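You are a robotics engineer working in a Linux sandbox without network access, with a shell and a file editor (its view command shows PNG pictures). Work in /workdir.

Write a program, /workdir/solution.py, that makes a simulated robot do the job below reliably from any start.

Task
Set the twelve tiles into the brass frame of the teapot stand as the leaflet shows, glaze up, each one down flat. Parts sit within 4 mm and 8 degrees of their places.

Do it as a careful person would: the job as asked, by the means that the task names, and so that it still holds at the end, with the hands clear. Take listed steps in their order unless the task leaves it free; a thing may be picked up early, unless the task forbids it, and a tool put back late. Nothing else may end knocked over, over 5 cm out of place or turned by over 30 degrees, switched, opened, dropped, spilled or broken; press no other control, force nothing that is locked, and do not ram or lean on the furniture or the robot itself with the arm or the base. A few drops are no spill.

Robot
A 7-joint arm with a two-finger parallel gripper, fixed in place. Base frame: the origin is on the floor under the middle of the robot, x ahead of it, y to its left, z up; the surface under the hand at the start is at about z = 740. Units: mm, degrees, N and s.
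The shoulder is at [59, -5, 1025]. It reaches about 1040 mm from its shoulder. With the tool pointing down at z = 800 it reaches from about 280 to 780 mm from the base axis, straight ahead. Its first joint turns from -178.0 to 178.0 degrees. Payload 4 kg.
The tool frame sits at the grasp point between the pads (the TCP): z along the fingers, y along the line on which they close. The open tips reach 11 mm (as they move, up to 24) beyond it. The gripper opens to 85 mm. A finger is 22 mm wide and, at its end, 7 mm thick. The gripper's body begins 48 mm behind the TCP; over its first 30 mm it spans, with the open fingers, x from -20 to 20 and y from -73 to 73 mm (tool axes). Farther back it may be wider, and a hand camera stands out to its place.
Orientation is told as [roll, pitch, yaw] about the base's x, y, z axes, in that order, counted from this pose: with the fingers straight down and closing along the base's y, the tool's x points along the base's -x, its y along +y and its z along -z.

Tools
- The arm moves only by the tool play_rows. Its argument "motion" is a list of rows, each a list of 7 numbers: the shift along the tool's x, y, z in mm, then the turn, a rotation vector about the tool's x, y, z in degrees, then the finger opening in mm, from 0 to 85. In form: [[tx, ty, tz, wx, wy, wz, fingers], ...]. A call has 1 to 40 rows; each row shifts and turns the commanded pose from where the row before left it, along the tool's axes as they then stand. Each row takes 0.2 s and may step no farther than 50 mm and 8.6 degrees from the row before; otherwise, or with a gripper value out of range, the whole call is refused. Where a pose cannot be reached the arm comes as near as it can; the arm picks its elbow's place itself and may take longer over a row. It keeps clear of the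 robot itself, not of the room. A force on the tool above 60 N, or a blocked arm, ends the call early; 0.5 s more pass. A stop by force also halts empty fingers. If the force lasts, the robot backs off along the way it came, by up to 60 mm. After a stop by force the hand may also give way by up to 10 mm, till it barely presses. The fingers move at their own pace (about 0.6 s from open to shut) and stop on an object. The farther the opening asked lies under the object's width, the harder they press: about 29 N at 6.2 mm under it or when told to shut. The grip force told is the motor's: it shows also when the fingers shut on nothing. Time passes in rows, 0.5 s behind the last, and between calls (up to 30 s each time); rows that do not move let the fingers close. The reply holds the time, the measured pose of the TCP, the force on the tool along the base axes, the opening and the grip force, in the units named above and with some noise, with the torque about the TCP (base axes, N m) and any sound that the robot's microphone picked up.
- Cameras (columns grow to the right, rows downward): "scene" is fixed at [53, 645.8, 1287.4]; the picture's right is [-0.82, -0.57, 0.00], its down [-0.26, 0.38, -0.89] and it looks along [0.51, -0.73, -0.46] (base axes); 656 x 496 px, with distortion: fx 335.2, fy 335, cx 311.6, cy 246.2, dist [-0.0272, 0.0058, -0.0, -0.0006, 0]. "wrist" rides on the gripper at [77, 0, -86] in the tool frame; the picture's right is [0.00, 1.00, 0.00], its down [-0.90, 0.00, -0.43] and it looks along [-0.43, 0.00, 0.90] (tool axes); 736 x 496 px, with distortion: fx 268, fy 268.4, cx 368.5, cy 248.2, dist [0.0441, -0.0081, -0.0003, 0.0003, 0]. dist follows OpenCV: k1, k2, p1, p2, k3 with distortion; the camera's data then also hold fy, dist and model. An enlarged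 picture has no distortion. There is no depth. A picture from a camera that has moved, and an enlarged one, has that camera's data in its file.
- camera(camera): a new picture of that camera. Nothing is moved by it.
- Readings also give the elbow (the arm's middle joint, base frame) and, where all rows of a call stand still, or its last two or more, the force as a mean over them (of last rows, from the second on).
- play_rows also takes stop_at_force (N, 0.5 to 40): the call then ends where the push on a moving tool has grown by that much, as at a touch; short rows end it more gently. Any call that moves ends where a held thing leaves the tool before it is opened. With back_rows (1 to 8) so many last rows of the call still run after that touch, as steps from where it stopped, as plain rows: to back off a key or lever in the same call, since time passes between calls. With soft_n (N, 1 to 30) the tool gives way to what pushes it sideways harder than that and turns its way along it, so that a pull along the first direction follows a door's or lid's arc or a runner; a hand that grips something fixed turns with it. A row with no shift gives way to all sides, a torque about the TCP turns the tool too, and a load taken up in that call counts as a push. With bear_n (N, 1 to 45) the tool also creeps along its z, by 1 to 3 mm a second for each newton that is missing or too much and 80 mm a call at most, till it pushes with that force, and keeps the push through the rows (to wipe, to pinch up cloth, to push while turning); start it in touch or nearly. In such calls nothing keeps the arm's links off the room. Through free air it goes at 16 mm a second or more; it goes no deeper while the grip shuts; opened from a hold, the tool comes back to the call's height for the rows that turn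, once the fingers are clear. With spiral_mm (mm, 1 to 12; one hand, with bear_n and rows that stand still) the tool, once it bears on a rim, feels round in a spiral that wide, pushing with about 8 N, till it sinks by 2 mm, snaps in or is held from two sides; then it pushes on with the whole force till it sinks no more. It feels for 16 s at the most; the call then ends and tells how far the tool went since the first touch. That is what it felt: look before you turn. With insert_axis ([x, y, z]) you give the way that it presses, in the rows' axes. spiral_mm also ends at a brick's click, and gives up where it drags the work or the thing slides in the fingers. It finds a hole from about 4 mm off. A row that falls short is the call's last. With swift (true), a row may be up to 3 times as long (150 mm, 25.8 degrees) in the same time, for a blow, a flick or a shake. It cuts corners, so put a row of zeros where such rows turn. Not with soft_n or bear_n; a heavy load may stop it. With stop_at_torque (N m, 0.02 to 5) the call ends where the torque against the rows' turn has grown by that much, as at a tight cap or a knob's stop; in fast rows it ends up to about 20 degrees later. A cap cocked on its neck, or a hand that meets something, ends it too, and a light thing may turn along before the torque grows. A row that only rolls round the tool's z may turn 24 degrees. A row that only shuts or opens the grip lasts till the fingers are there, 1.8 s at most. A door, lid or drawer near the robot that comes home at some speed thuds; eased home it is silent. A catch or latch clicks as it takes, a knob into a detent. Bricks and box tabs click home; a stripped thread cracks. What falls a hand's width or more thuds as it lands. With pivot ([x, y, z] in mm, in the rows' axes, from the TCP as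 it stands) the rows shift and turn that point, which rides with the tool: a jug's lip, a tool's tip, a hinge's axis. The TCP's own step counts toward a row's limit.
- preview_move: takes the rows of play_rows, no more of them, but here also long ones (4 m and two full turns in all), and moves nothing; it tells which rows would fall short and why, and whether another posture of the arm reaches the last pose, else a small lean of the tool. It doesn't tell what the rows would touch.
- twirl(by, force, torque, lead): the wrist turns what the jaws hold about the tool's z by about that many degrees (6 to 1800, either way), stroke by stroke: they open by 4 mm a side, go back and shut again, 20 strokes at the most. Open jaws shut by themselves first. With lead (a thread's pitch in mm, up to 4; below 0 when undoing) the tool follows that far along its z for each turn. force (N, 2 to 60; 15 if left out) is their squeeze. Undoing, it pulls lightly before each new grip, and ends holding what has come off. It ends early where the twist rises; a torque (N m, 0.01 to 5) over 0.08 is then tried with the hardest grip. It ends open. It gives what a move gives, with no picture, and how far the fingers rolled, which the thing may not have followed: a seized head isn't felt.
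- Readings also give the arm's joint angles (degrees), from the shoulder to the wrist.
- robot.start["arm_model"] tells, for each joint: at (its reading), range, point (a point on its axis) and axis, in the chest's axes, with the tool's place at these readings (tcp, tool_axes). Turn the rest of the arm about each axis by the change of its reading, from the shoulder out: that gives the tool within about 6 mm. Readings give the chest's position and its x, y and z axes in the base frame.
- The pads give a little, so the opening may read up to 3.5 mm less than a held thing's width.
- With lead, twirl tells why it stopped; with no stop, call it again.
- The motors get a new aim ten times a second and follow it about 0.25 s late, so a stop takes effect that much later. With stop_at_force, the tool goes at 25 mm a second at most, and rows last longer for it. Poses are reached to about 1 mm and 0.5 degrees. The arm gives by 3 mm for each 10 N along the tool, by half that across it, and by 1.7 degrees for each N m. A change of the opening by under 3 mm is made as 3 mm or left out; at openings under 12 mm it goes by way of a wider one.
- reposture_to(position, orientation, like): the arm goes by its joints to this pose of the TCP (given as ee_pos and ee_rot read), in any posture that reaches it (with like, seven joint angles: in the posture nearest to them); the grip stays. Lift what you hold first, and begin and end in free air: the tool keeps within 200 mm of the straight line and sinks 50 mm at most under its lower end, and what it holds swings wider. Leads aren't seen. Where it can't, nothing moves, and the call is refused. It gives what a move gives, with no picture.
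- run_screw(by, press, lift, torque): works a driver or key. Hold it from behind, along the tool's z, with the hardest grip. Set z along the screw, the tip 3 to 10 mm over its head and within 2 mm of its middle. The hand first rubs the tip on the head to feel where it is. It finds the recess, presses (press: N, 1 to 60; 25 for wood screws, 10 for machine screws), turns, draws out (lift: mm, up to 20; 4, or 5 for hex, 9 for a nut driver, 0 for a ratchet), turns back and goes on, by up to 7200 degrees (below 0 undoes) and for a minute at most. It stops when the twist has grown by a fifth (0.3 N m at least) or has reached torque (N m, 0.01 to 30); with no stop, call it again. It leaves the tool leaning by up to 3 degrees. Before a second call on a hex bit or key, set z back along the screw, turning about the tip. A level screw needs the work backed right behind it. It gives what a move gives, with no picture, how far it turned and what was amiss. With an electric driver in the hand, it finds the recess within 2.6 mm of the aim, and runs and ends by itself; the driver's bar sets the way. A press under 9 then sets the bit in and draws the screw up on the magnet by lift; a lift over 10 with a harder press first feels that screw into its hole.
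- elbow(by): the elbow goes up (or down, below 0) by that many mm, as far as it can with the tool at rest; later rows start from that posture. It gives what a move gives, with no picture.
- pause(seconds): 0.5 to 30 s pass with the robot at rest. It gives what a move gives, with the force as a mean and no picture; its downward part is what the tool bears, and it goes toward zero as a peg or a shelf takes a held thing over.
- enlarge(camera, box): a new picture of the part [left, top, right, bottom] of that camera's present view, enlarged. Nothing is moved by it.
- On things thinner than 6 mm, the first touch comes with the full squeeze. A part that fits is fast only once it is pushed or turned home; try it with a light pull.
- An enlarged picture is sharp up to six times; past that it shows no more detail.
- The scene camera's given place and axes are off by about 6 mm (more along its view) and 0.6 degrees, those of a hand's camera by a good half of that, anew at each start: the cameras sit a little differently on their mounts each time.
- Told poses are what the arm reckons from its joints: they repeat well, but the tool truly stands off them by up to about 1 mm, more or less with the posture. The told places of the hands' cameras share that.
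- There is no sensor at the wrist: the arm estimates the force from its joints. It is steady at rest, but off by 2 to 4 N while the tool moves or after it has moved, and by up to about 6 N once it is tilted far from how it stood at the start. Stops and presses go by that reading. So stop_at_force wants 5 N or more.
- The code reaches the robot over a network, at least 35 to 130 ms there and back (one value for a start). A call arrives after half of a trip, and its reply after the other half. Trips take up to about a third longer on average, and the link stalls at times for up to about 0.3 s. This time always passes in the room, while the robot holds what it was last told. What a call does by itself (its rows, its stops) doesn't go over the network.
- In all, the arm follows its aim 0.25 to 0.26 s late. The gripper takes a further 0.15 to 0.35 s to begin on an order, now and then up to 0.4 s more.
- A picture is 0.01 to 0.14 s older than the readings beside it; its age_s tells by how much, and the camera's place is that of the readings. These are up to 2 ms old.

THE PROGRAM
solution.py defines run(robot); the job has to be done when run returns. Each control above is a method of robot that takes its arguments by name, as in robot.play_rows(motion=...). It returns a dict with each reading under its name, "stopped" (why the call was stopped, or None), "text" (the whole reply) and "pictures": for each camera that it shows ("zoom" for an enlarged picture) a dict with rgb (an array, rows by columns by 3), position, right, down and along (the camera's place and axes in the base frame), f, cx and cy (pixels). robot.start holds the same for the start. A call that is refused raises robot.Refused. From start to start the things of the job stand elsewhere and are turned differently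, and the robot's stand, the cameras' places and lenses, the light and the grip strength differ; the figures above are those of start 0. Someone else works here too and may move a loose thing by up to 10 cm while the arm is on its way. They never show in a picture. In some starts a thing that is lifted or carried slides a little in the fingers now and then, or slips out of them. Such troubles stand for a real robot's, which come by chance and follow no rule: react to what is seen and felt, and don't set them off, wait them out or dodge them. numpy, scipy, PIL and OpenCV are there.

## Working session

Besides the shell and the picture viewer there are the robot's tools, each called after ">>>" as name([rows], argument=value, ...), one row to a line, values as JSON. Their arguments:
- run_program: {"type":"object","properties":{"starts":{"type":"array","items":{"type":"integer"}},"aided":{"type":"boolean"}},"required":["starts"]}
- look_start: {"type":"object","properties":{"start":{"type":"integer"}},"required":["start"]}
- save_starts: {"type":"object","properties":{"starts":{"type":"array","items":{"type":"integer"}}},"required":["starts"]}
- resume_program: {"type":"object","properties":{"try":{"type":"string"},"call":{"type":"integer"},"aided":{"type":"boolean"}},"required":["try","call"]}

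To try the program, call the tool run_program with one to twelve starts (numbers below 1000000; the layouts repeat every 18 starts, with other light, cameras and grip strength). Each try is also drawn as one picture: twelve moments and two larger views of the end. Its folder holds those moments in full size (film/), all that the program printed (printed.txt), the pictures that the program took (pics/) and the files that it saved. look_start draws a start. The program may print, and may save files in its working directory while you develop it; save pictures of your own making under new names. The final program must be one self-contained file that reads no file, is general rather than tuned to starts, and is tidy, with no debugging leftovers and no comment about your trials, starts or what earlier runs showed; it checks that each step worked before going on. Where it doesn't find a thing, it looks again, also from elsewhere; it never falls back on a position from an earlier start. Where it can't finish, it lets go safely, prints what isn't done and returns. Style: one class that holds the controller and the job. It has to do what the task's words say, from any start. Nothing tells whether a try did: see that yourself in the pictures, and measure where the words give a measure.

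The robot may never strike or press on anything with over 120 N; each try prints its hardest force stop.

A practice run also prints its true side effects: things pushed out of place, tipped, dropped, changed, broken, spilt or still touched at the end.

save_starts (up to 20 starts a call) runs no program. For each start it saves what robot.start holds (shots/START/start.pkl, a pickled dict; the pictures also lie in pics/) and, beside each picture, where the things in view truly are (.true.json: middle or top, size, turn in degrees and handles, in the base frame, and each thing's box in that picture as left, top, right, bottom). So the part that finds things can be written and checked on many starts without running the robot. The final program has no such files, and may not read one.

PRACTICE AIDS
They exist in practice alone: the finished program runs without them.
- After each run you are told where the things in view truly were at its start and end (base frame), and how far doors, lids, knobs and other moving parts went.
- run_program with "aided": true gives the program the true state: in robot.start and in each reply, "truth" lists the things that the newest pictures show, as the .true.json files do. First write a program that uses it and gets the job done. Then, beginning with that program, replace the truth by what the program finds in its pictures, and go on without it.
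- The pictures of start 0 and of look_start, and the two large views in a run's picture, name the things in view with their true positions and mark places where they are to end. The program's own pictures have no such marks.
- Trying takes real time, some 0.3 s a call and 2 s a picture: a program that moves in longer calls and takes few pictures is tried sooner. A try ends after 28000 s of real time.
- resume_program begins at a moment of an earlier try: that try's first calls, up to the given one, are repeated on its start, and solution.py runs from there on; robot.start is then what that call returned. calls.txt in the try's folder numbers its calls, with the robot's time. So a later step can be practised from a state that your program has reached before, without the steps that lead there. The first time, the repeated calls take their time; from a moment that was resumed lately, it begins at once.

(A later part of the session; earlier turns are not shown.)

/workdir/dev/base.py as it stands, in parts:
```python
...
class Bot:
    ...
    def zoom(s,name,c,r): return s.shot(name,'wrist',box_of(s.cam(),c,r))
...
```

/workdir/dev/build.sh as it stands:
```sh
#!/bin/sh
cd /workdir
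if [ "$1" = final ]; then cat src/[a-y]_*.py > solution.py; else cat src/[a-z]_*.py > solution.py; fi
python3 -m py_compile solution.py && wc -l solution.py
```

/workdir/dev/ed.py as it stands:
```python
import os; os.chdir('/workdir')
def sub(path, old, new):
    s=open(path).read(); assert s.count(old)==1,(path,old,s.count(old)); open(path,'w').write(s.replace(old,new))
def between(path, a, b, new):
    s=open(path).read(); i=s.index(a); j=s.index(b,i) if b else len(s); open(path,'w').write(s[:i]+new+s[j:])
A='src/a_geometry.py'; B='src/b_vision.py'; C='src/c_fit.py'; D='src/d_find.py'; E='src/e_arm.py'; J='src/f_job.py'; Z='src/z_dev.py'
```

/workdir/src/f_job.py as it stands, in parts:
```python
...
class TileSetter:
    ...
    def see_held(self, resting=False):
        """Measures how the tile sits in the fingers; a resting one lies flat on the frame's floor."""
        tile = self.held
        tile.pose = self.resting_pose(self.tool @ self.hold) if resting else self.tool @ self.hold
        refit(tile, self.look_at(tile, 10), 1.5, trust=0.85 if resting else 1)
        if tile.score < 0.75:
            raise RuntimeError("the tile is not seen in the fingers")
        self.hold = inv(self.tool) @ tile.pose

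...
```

View /workdir/my/m1.png

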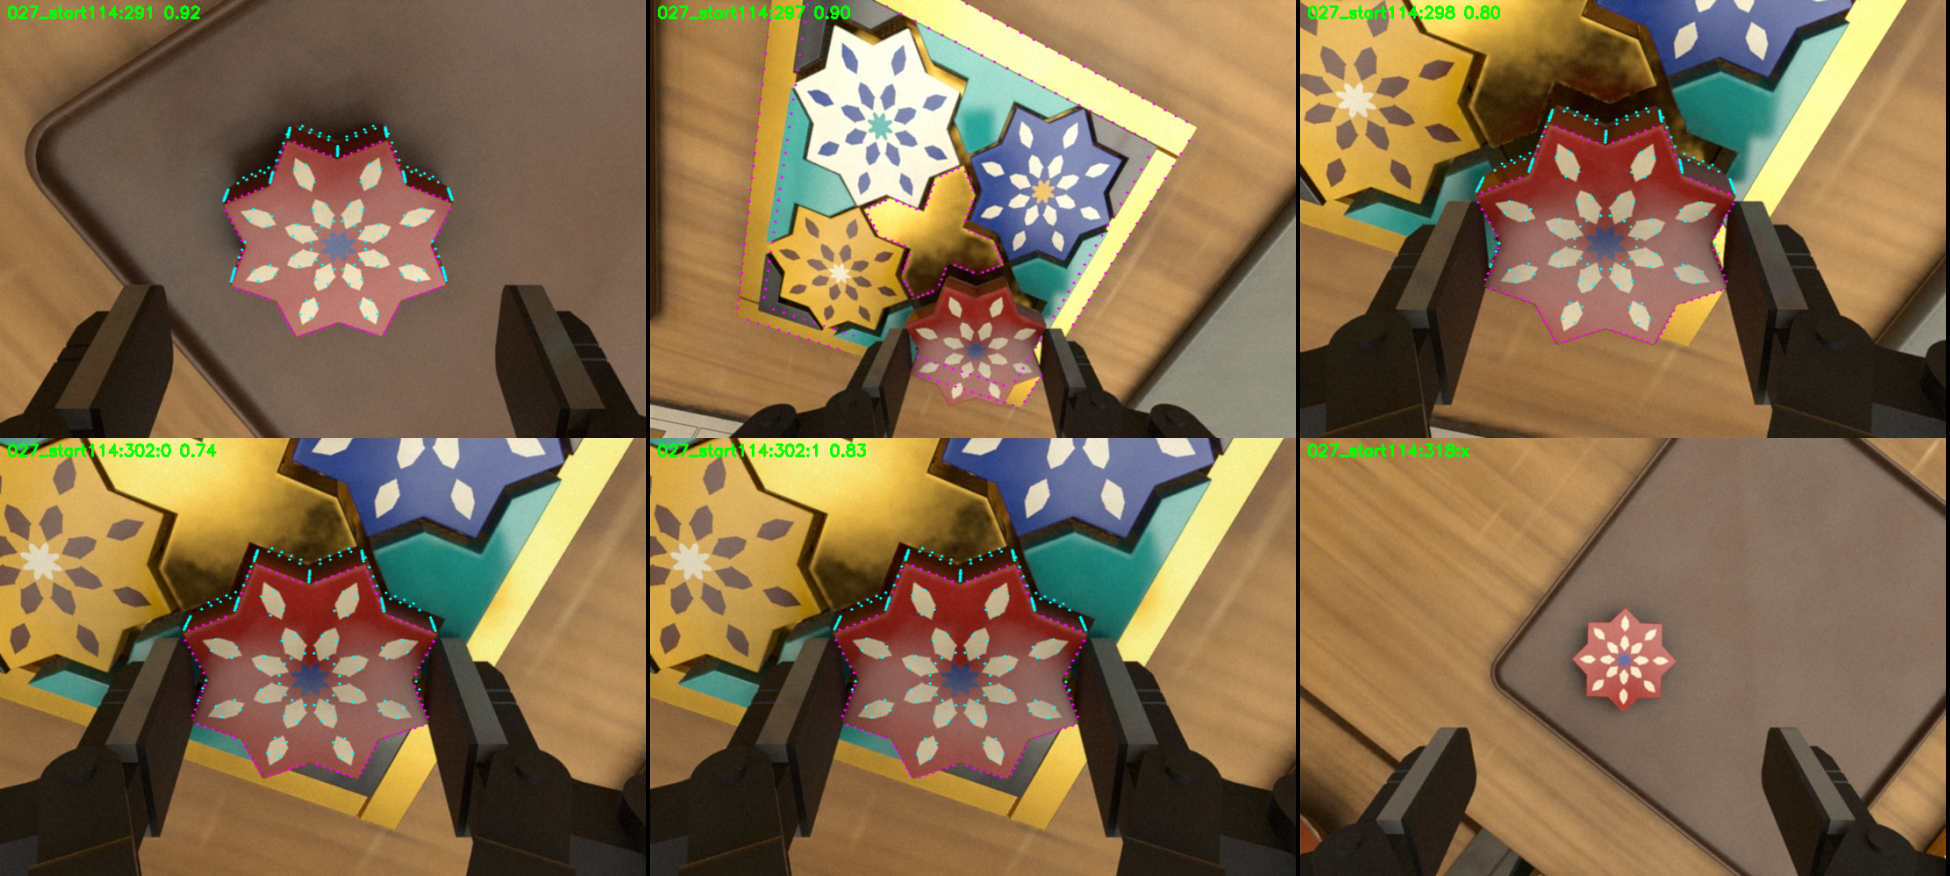

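```bash
cd /workdir && cat src/c_fit.py; sed -n 280,300p src/f_job.py
```

```text
# ----------------------------------------------------------------- fitting

def seen_edges(thing, view, others):
    """The edges that count and are not hidden; those of the upper face count most."""
    edges = thing.shape.edges.copy()
    if toppled(thing):
        edges[:, 9] = np.where(stands(thing) | (edges[:, 2] == -TILE), 1, 0.3)
    edges = edges[edges[:, 9] > 0]
    return edges[visible(view, apply(thing.pose, edges[:, :3]), [thing, *others])]


def edge_match(view, field, scale, places, edges):
    """For each of the poses, how well the edges agree with a field of the scaled picture."""
    at = project(view, apply(places, edges[:, :3]))
    way = project(view, apply(places, edges[:, :3] + edges[:, 3:6])) - at + 1e-9
    found = sample(field, (at + 0.5 + 0.5j) * scale - 0.5 - 0.5j)
    match = -((found[..., 0] - 1j * found[..., 1]) * (way / abs(way)) ** 2).real
    return (match * in_picture(view, at)) @ edges[:, 9] / edges[:, 9].sum()


def matcher(view, point):
    """A function that gives edge_match for poses near a point, with the edges blurred by so many mm."""
    density = pixels_per_mm(view, point)
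    scale = min(1.0, 3 / density)
    field = edge_field(cv2.resize(view.image, None, fx=scale, fy=scale, interpolation=cv2.INTER_AREA), 0.7)

    @functools.cache
    def blurred(blur):
        width = max(0.5, blur * density * scale)
        return cv2.GaussianBlur(field, (0, 0), width) * np.float32(max(1, width / 1.5))

    return lambda places, edges, blur: edge_match(view, blurred(blur), scale, places, edges) if len(edges) else 0


def search(thing, views, spread, others, count=600):
    """Moves a thing to where its edges match the views best, within about twice the spread."""
    matchers = [matcher(view, thing.pose[:3, 3]) for view in views]
    seen = [seen_edges(thing, view, others) for view in views]
    chance = np.random.default_rng(0)
    mean, covariance = np.zeros(6), np.diag(spread ** 2)
    for blur in np.geomspace(max(0.4, 0.35 * spread[0]), 0.3 * thing.shape.grain, 7):
        steps = chance.multivariate_normal(mean, covariance, count)
        places = shifted(thing.pose, steps)
        merit = sum(match(places, edges[::len(edges) // 150 + 1], blur) for match, edges in zip(matchers, seen))
        best = steps[np.argsort(0.004 * ((steps / spread) ** 2).sum(1) - merit)[:count // 20]]
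        mean, covariance = best.mean(0), 1.3 * np.cov(best.T) + np.diag((0.02 * spread) ** 2)
    thing.pose = shifted(thing.pose, mean)


def measure_edges(thing, view, edges, window):
    """How far each edge lies off in the view, how that changes with the pose, and how clear it is.

    Lengths come in units of the view's accuracy.
    """
    density = pixels_per_mm(view, thing.pose[:3, 3])
    accuracy = max(0.6, 0.15 * density)
    at = project(view, apply(thing.pose, edges[:, :3]))
    way = project(view, apply(thing.pose, edges[:, :3] + 0.1 * edges[:, 3:6])) - at
    normal = 1j * way / abs(way)
    offsets = np.arange(-10, 10.1, 0.25)
    profile = np.mean([sample(view.image, at[:, None] + normal[:, None] * accuracy * (offsets + 1j * tap))
                       for tap in range(-3, 4)], 0)
    slope = norm(ndimage.gaussian_filter1d(profile, 3, axis=1, order=1), axis=2) * 4
    slope = ndimage.gaussian_filter1d(slope, 2, axis=1)
    peaks = (slope[:, 1:-1] >= slope[:, :-2]) & (slope[:, 1:-1] > slope[:, 2:])
    rating = peaks * slope[:, 1:-1] * np.exp(-0.5 * (offsets[1:-1] / window) ** 2)
    index = rating.argmax(1) + 1
    before, top, after = (slope[np.arange(len(at)), index + k] for k in (-1, 0, 1))
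    off = offsets[index] + 0.125 * (after - before) / np.maximum(2 * top - before - after, 1e-6)
    floor = 1.5 * np.percentile(slope, 20) + 0.03
    clarity = peaks.any(1) * top ** 2 / (top ** 2 + floor ** 2)
    moved = [*apply(shifted(thing.pose, 0.01 * np.eye(6)), edges[:, :3]),
             apply(thing.pose, edges[:, :3] + 0.01 * edges[:, 6:9])]
    change = ((project(view, np.array(moved)) - at) / normal).real.T / (0.01 * accuracy)
    return np.clip(off, -10, 10), change, clarity


def fit(thing, views, doubt, others=()):
    """Fits a thing's pose to the views and returns its score, the share of its edges that is there.

    doubt: how far the pose may be off sideways, in height, in tilt and in yaw.
    """
    prior, spread = thing.pose, np.array(doubt, float)[[0, 0, 1, 2, 2, 3]]
    origin = pose(*prior[:3, 3])
    search(thing, views, spread, others)
    seen = [seen_edges(thing, view, others) for view in views]
    thing.score = 0.0
    least = min(0.15 * (thing.shape.edges[:, 9] == 1).sum(), 15)
    if any((edges[:, 9] == 1).sum() < least for edges in seen):
        return thing.score
    weight = np.vstack(seen)[:, 9] ** 2
    stiffness = np.diag(1 / np.r_[spread, 0.1] ** 2)        # the seventh unknown widens the outline
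    for window in (4, 2.5, 2):
        measured = [measure_edges(thing, view, edges, window) for view, edges in zip(views, seen)]
        off, change, clarity = map(np.concatenate, zip(*measured))
        drift = np.r_[step_of(inv(origin) @ thing.pose @ inv(prior) @ origin), 0]
        step = np.zeros(7)
        for softness in (window, 2, 1, 1):
            pull = change.T * weight * clarity / (1 + ((off - change @ step) / softness) ** 2)
            step = np.linalg.solve(pull @ change + stiffness, pull @ off - stiffness @ drift)
        thing.pose = shifted(thing.pose, step[:6])
    thing.score = np.average(clarity * np.exp(-0.5 * ((off - change @ step) / 1.5) ** 2), weights=weight)
    return thing.score


def solve_mount(cameras, sightings, height):
    """The camera's mount error, from poses of the level frame as seen through told cameras.

    Also returns the frame's pose and the largest distance by which a sighting disagrees.
    """
    def misfits(unknown):
        frame = inv(pose(*unknown[6:8], height, unknown[8]))
        return np.array([step_of(frame @ camera @ pose_of(unknown[:6]) @ inv(camera) @ seen)
                         for camera, seen in zip(cameras, sightings)])

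    def residuals(unknown):
        return np.r_[(misfits(unknown) / np.repeat([0.2, 0.1], 3)).ravel(), unknown[:6] / np.repeat([4, 0.5], 3)]

    best = optimize.least_squares(residuals, np.r_[np.zeros(6), sightings[0][:2, 3], yaw_of(sightings[0])]).x
    return pose_of(best[:6]), pose(*best[6:8], height, best[8]), norm(misfits(best)[:, :3], axis=1).max()

        self.move(above)
        return height

    def calibrate(self):
        """Feels how high the frame is, and learns from views of it how the camera truly sits."""
        cameras, sightings = [], []

        def sight(twist, lean, aside):
            centre = self.frame.pose[:3, 3]
            for angles in ((twist, lean), (0.8 * twist, lean + 12)):
                self.go_and_face(centre + [0, aside, 0], 215, *angles)
                view = self.look_at(self.frame, 20)
                if seen := find_frame(view, centre[:2], (125, 125), centre[2]):
                    break
            if not seen or apart(seen.pose, self.frame.pose) > 25:
                raise RuntimeError("the frame is not where it was")
            fit(seen, [view], (3, 4, 0.7, 1.5))
            cameras.append(view.camera)
            sightings.append(turned_like(seen.pose, self.frame.pose))

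        sight(0, 20, -60)
```

```bash
cd /workdir && cat src/d_find.py; cat dev/sc.py; cat dev/ov.py
```

```text
# ----------------------------------------------------------------- finding

def find_frame(view, centre, half, level):
    """The frame that fits best within a rectangle, with its top up to 20 mm off that level; or None."""
    guesses = [guess for off in range(-16, 17, 8)
               for guess in candidates(view, "frame", centre, half, level - 5 + off, 0.2)]
    frames = [new_thing("frame", raised(place, 5)) for _, place in sorted(guesses, key=lambda guess: -guess[0])[:6]]
    best = max(frames, key=lambda frame: fit(frame, [view], (3, 4, 0.6, 2)), default=None)
    return best if best and best.score > 0.72 else None


def find_leaflet(view, frame):
    """The leaflet, sought all round the frame, which it roughly faces; or None."""
    chance = np.random.default_rng(0)
    bearing, distance, turn = chance.uniform([-180, 190, -45], [180, 480, 45], (60000, 3)).T
    steps = np.zeros((len(bearing), 6))
    steps[:, 0], steps[:, 1] = distance * np.cos(np.radians(bearing)), distance * np.sin(np.radians(bearing))
    steps[:, 5] = bearing + turn - 90
    places = pose(*frame.pose[:3, 3] - [0, 0, FRAME]) @ pose_of(steps)
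    field, edges = edge_field(view.image, 3.0), SHAPES["leaflet"].edges[::3]
    match = np.concatenate([edge_match(view, field, 1, part, edges) for part in np.split(places, 12)])
    tried = []
    for place in places[np.argsort(-match)[:200]]:
        if len(tried) < 10 and all(apart(place, other.pose) > 25 for other in tried):
            tried.append(new_thing("leaflet", place))

    def evidence(leaflet):
        fit(leaflet, [view], (14, 3, 0.4, 4))
        return (fit(leaflet, [view], (4, 3, 0.4, 1)) - 0.6) * len(seen_edges(leaflet, view, []))

    best = max(tried, key=evidence)
    best = max((new_thing("leaflet", best.pose @ pose(x=shift)) for shift in (0, -138, 138)), key=evidence)
    return best if best.score > 0.72 and len(seen_edges(best, view, [])) > 50 else None


def glaze_colour(tile, view, others):
    """The name of the colour on a tile's top, or on its side if it stands; None if that is hidden."""
    points = apply(tile.pose, tile.shape.plain - 4 * stands(tile) * UP)
    points = points[visible(view, points, others)]
    if len(points) < 2:
        return None
    red, green, blue = np.median(sample(view.image, project(view, points)[None])[0], 0) + 1
    tint = complex(np.log(red / green), np.log(blue / green))
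    if abs(tint) < (0.15 if tile.kind == "corner" else 0.09):
        return "white" if tile.kind == "star" else "black"
    return min(HUES, key=lambda name: abs(wrap(HUES[name] - np.angle(tint, deg=True))))


def share_seen(thing, view, others):
    return (seen_edges(thing, view, others)[:, 9] == 1).sum() / (thing.shape.edges[:, 9] == 1).sum()


def refit(tile, view, slack, others=(), trust=1.0):
    """Fits a tile within the slack of its pose; returns whether it kept its height and tilt.

    It does if it scores above the trust with them, or if a free fit finds them much the same.
    """
    expected = tile.pose
    if fit(tile, [view], (slack, 0.05, 0.05, 2.5), others) > trust:
        return True
    free, far = new_thing(tile.kind, expected), new_thing(tile.kind, expected)
    if fit(free, [view], (slack, 2.5, 3, 2.5), others) < 0.85:
        fit(far, [view], (4, 5, 9, 6), others)
        if fit(far, [view], (1, 2, 2, 1.5), others) > free.score + 0.04:
            free = far
    lift = abs(apply(free.pose - expected, tile.shape.corners)[:, 2]).max()
    if free.score < tile.score or lift < HEIGHT_ERROR[tile.kind] and free.score < tile.score + 0.15:
        return True
    tile.pose, tile.score = free.pose, free.score
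    return False


def find_fallen(views, kind, spots):
    """The tiles near the spots that fit two views, however they lie but glaze down.

    spots: a grid of points on the surfaces there, a few mm apart. The first view is from above.
    """
    outline, centre = SHAPES[kind], spots.mean((0, 1))
    matchers = [matcher(view, centre) for view in views]
    rests = [pose(z=TILE + 3)] + [pose(z=TILE) @ tipped(outline, side, 90) for side in outline.sides[:3]]
    shifts = np.zeros((spots.size // 3, 4, 4))
    shifts[:, :3, 3] = spots.reshape(-1, 3) - centre
    guesses = []
    for rest, yaw in itertools.product(rests, range(0, 360, 10)):
        place = pose(*centre, yaw) @ pose(*-apply(rest, outline.body).mean(0)[:2]) @ rest
        scores = np.zeros(spots.shape[:2])
        for view, match, blur in zip(views, matchers, (1.0, 1.5)):
            edges = seen_edges(new_thing(kind, place), view, [])
            scores.flat += match(place + shifts, edges[::len(edges) // 50 + 1], blur)
        scores = (scores * (scores == ndimage.maximum_filter(scores, 5))).ravel()
        guesses += [(scores[i], new_thing(kind, place + shifts[i])) for i in np.argsort(-scores)[:6]]
    groups = []
    for _, guess in sorted(guesses, key=lambda guess: -guess[0]):
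        group = next((group for group in groups if spacing(group[0], guess) < 18), None)
        if group is None:
            groups.append([guess])
        elif len(group) < 8 and all(misfit(other, guess.pose) > 7 for other in group):
            group.append(guess)
    for tile in sum(groups[:9], []):
        if fit(tile, views[:1], (2.5, 1, 8, 6)) > 0.45:
            fit(tile, views, (1.5, 5, 10, 3))
            fit(tile, views, (0.8, 1.5, 4, 2))
    best = (max(group, key=lambda tile: tile.score) for group in groups[:9])
    return sorted((tile for tile in best if tile.score > 0.5), key=lambda tile: -tile.score)


def joints(place, others):
    """For a star at each of the poses, how wide its joint with each of the others is."""
    widths = []
    for other in others:
        outline = other.shape.solids[-1].outline
        relative = inv(other.pose) @ place
        mine = outline_distance(outline, apply(relative, SHAPES["star"].corners))
        theirs = outline_distance(STAR, apply(inv(relative), on_top(outline)))
        widths.append(np.minimum(mine.min(-1), theirs.min(-1)))
    return np.array(widths)

# score distribution per caller
from ov import *
import collections
S=collections.defaultdict(list)
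for run in sorted(sum((glob.glob(a) for a in sys.argv[1:]),[])):
    for f in fits(run): S[f[1],f[2]].append(f[6])
for k,v in sorted(S.items()): print(k,len(v),np.round(np.percentile(v,[0,1,5,50]),2))
# python3 dev/ov.py RUN cols n1 n2 ... : overlays of the last fit made on these calls' pictures
from lib import *
import json
import re
def num(L): return sorted(L,key=lambda f:int(re.findall(r'\d+',f.split('/')[-1])[0]))
def fits(run):
    out=[]
    with open(f'{run}/fits.pkl','rb') as f:
        while True:
            try: out.append(pickle.load(f))
            except EOFError: return out
def load(run,n):
    d=pickle.load(open(f'{run}/v{n:03d}.pkl','rb')); p=dict(d['pic']); p['rgb']=cv2.imread(num(glob.glob(f'{run}/pics/*_zoom.png'))[num(glob.glob(f'{run}/v*.pkl')).index(f'{run}/v{n:03d}.pkl')])[...,::-1]
    v=make_view(p,d['mount'],d['opening']); T=[]
    for k,c,P,sl in d['things']: t=new_thing(k,P); t.colour=c; t.slot=sl; T.append(t)
    if d['held']: h=new_thing(d['held'],d['tool']@d['hold']); T.append(h)
    return v,T,d
if __name__=='__main__':
    run=glob.glob(f'runs/{sys.argv[1]}*')[0]; F=fits(run); ims=[]; cols=int(sys.argv[2])
    for n in map(int,sys.argv[3:]):
        v,T,d=load(run,n); f=[x for x in F if x[0]==n]
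        th=[new_thing(x[2],x[5]) for x in (f if f and f[0][1] in('spot_tiles','find_furniture') else f[-1:])]
        im=draw(v,th,1.5,[t for t in T if th and t.kind in GRIPS and (t.kind!=th[0].kind or apart(t.pose,th[0].pose)>15)]); cv2.putText(im,f'{n} '+(f'{f[-1][6]:.2f}' if f else ''),(8,30),0,1,(0,255,0),2); ims.append(im)
    mont(ims,'my/m1.png',cols,min(1104,1950//cols))
```

```bash
cd /workdir && PYTHONPATH=dev python3 - <<'E'
from ed import *
sub(D,"""free.score < tile.score + 0.15:
        return True
""","""free.score < tile.score + 0.15:
        tile.score = max(tile.score, free.score)
        return True
""")
sub(J,"""        if tile.score < 0.75:
            raise RuntimeError("the tile is not seen in the fingers")""","""        if tile.score < 0.72:
            raise RuntimeError("the tile is not seen in the fingers")""")
E
dev/build.sh; sed -n 100,135p runs/026_start116/calls.txt | cut -c1-220; ls runs/026_start116/pics | sed -n 1,60p | tr '\n' ' '; cat runs/026_start116/printed.txt
```

```text
1610 solution.py
100 171.7 s play_rows
101 173.9 s play_rows
102 174.0 s enlarge
103 175.5 s play_rows
104 176.9 s play_rows
105 178.5 s play_rows
106 179.9 s play_rows
107 181.1 s play_rows
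108 183.1 s play_rows
109 183.2 s enlarge
110 188.7 s play_rows
111 188.8 s enlarge
112 189.9 s play_rows
113 191.8 s play_rows
114 193.8 s play_rows
115 195.4 s play_rows
116 197.2 s play_rows
117 199.8 s play_rows
118 200.7 s play_rows
119 207.1 s reposture_to
120 208.3 s play_rows
121 208.4 s enlarge
122 213.2 s play_rows
123 213.3 s enlarge
124 218.7 s play_rows
125 218.8 s enlarge
126 221.4 s play_rows
127 221.5 s enlarge
128 248.1 s play_rows
129 248.2 s enlarge
130 249.3 s enlarge
131 249.9 s enlarge
132 253.3 s play_rows
133 253.4 s enlarge
134 254.9 s enlarge
135 255.5 s enlarge
000_scene.json 000_scene.png 000_wrist.json 000_wrist.png 006_zoom.json 006_zoom.png 009_zoom.json 009_zoom.png 012_zoom.json 012_zoom.png 014_zoom.json 014_zoom.png 017_zoom.json 017_zoom.png 019_zoom.json 019_zoom.png 029_zoom.json 029_zoom.png 032_zoom.json 032_zoom.png 034_zoom.json 034_zoom.png 040_zoom.json 040_zoom.png 043_zoom.json 043_zoom.png 045_zoom.json 045_zoom.png 046_zoom.json 046_zoom.png 048_zoom.json 048_zoom.png 051_zoom.json 051_zoom.png 052_zoom.json 052_zoom.png 053_zoom.json 053_zoom.png 056_zoom.json 056_zoom.png 057_zoom.json 057_zoom.png 058_zoom.json 058_zoom.png 061_zoom.json 061_zoom.png 068_zoom.json 068_zoom.png 069_zoom.json 069_zoom.png 077_zoom.json 077_zoom.png 087_zoom.json 087_zoom.png 090_zoom.json 090_zoom.png 097_zoom.json 097_zoom.png 098_zoom.json 098_zoom.png Looking again: the fingers did not close on the black corner.
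All twelve tiles are set.
```

```bash
cd /workdir && ls runs/026_start116/pics | grep png | sed -n 28,50p | tr '\n' ' '; ls runs/026_start116/film; python3 - <<'E'
import cv2,glob,numpy as np
L=sorted(glob.glob('runs/026_start116/pics/*zoom.png'))
import re
print([re.findall(r'(\d+)_zoom',f)[0] for f in L][24:45])
ims=[cv2.resize(cv2.imread(f),(490,330)) for f in L[27:39]]
for im,f in zip(ims,L[27:39]): cv2.putText(im,f[-12:],(5,20),0,.6,(0,255,0),2)
cv2.imwrite('my/m1.png',np.vstack([np.hstack(ims[i:i+4]) for i in (0,4,8)]))
E
```

```text
090_zoom.png 097_zoom.png 098_zoom.png 105_zoom.png 110_zoom.png 113_zoom.png 120_zoom.png 121_zoom.png 124_zoom.png 132_zoom.png 134_zoom.png 146_zoom.png 149_zoom.png 151_zoom.png 153_zoom.png 156_zoom.png 157_zoom.png 158_zoom.png 160_zoom.png 161_zoom.png 162_zoom.png 164_zoom.png 167_zoom.png 00_0s.png
01_30s.png
02_52s.png
03_81s.png
04_110s.png
05_141s.png
06_170s.png
07_213s.png
08_301s.png
09_374s.png
10_441s.png
11_541s.png
['087', '090', '097', '098', '105', '110', '113', '120', '121', '124', '132', '134', '146', '149', '151', '153', '156', '157', '158', '160', '161']
```

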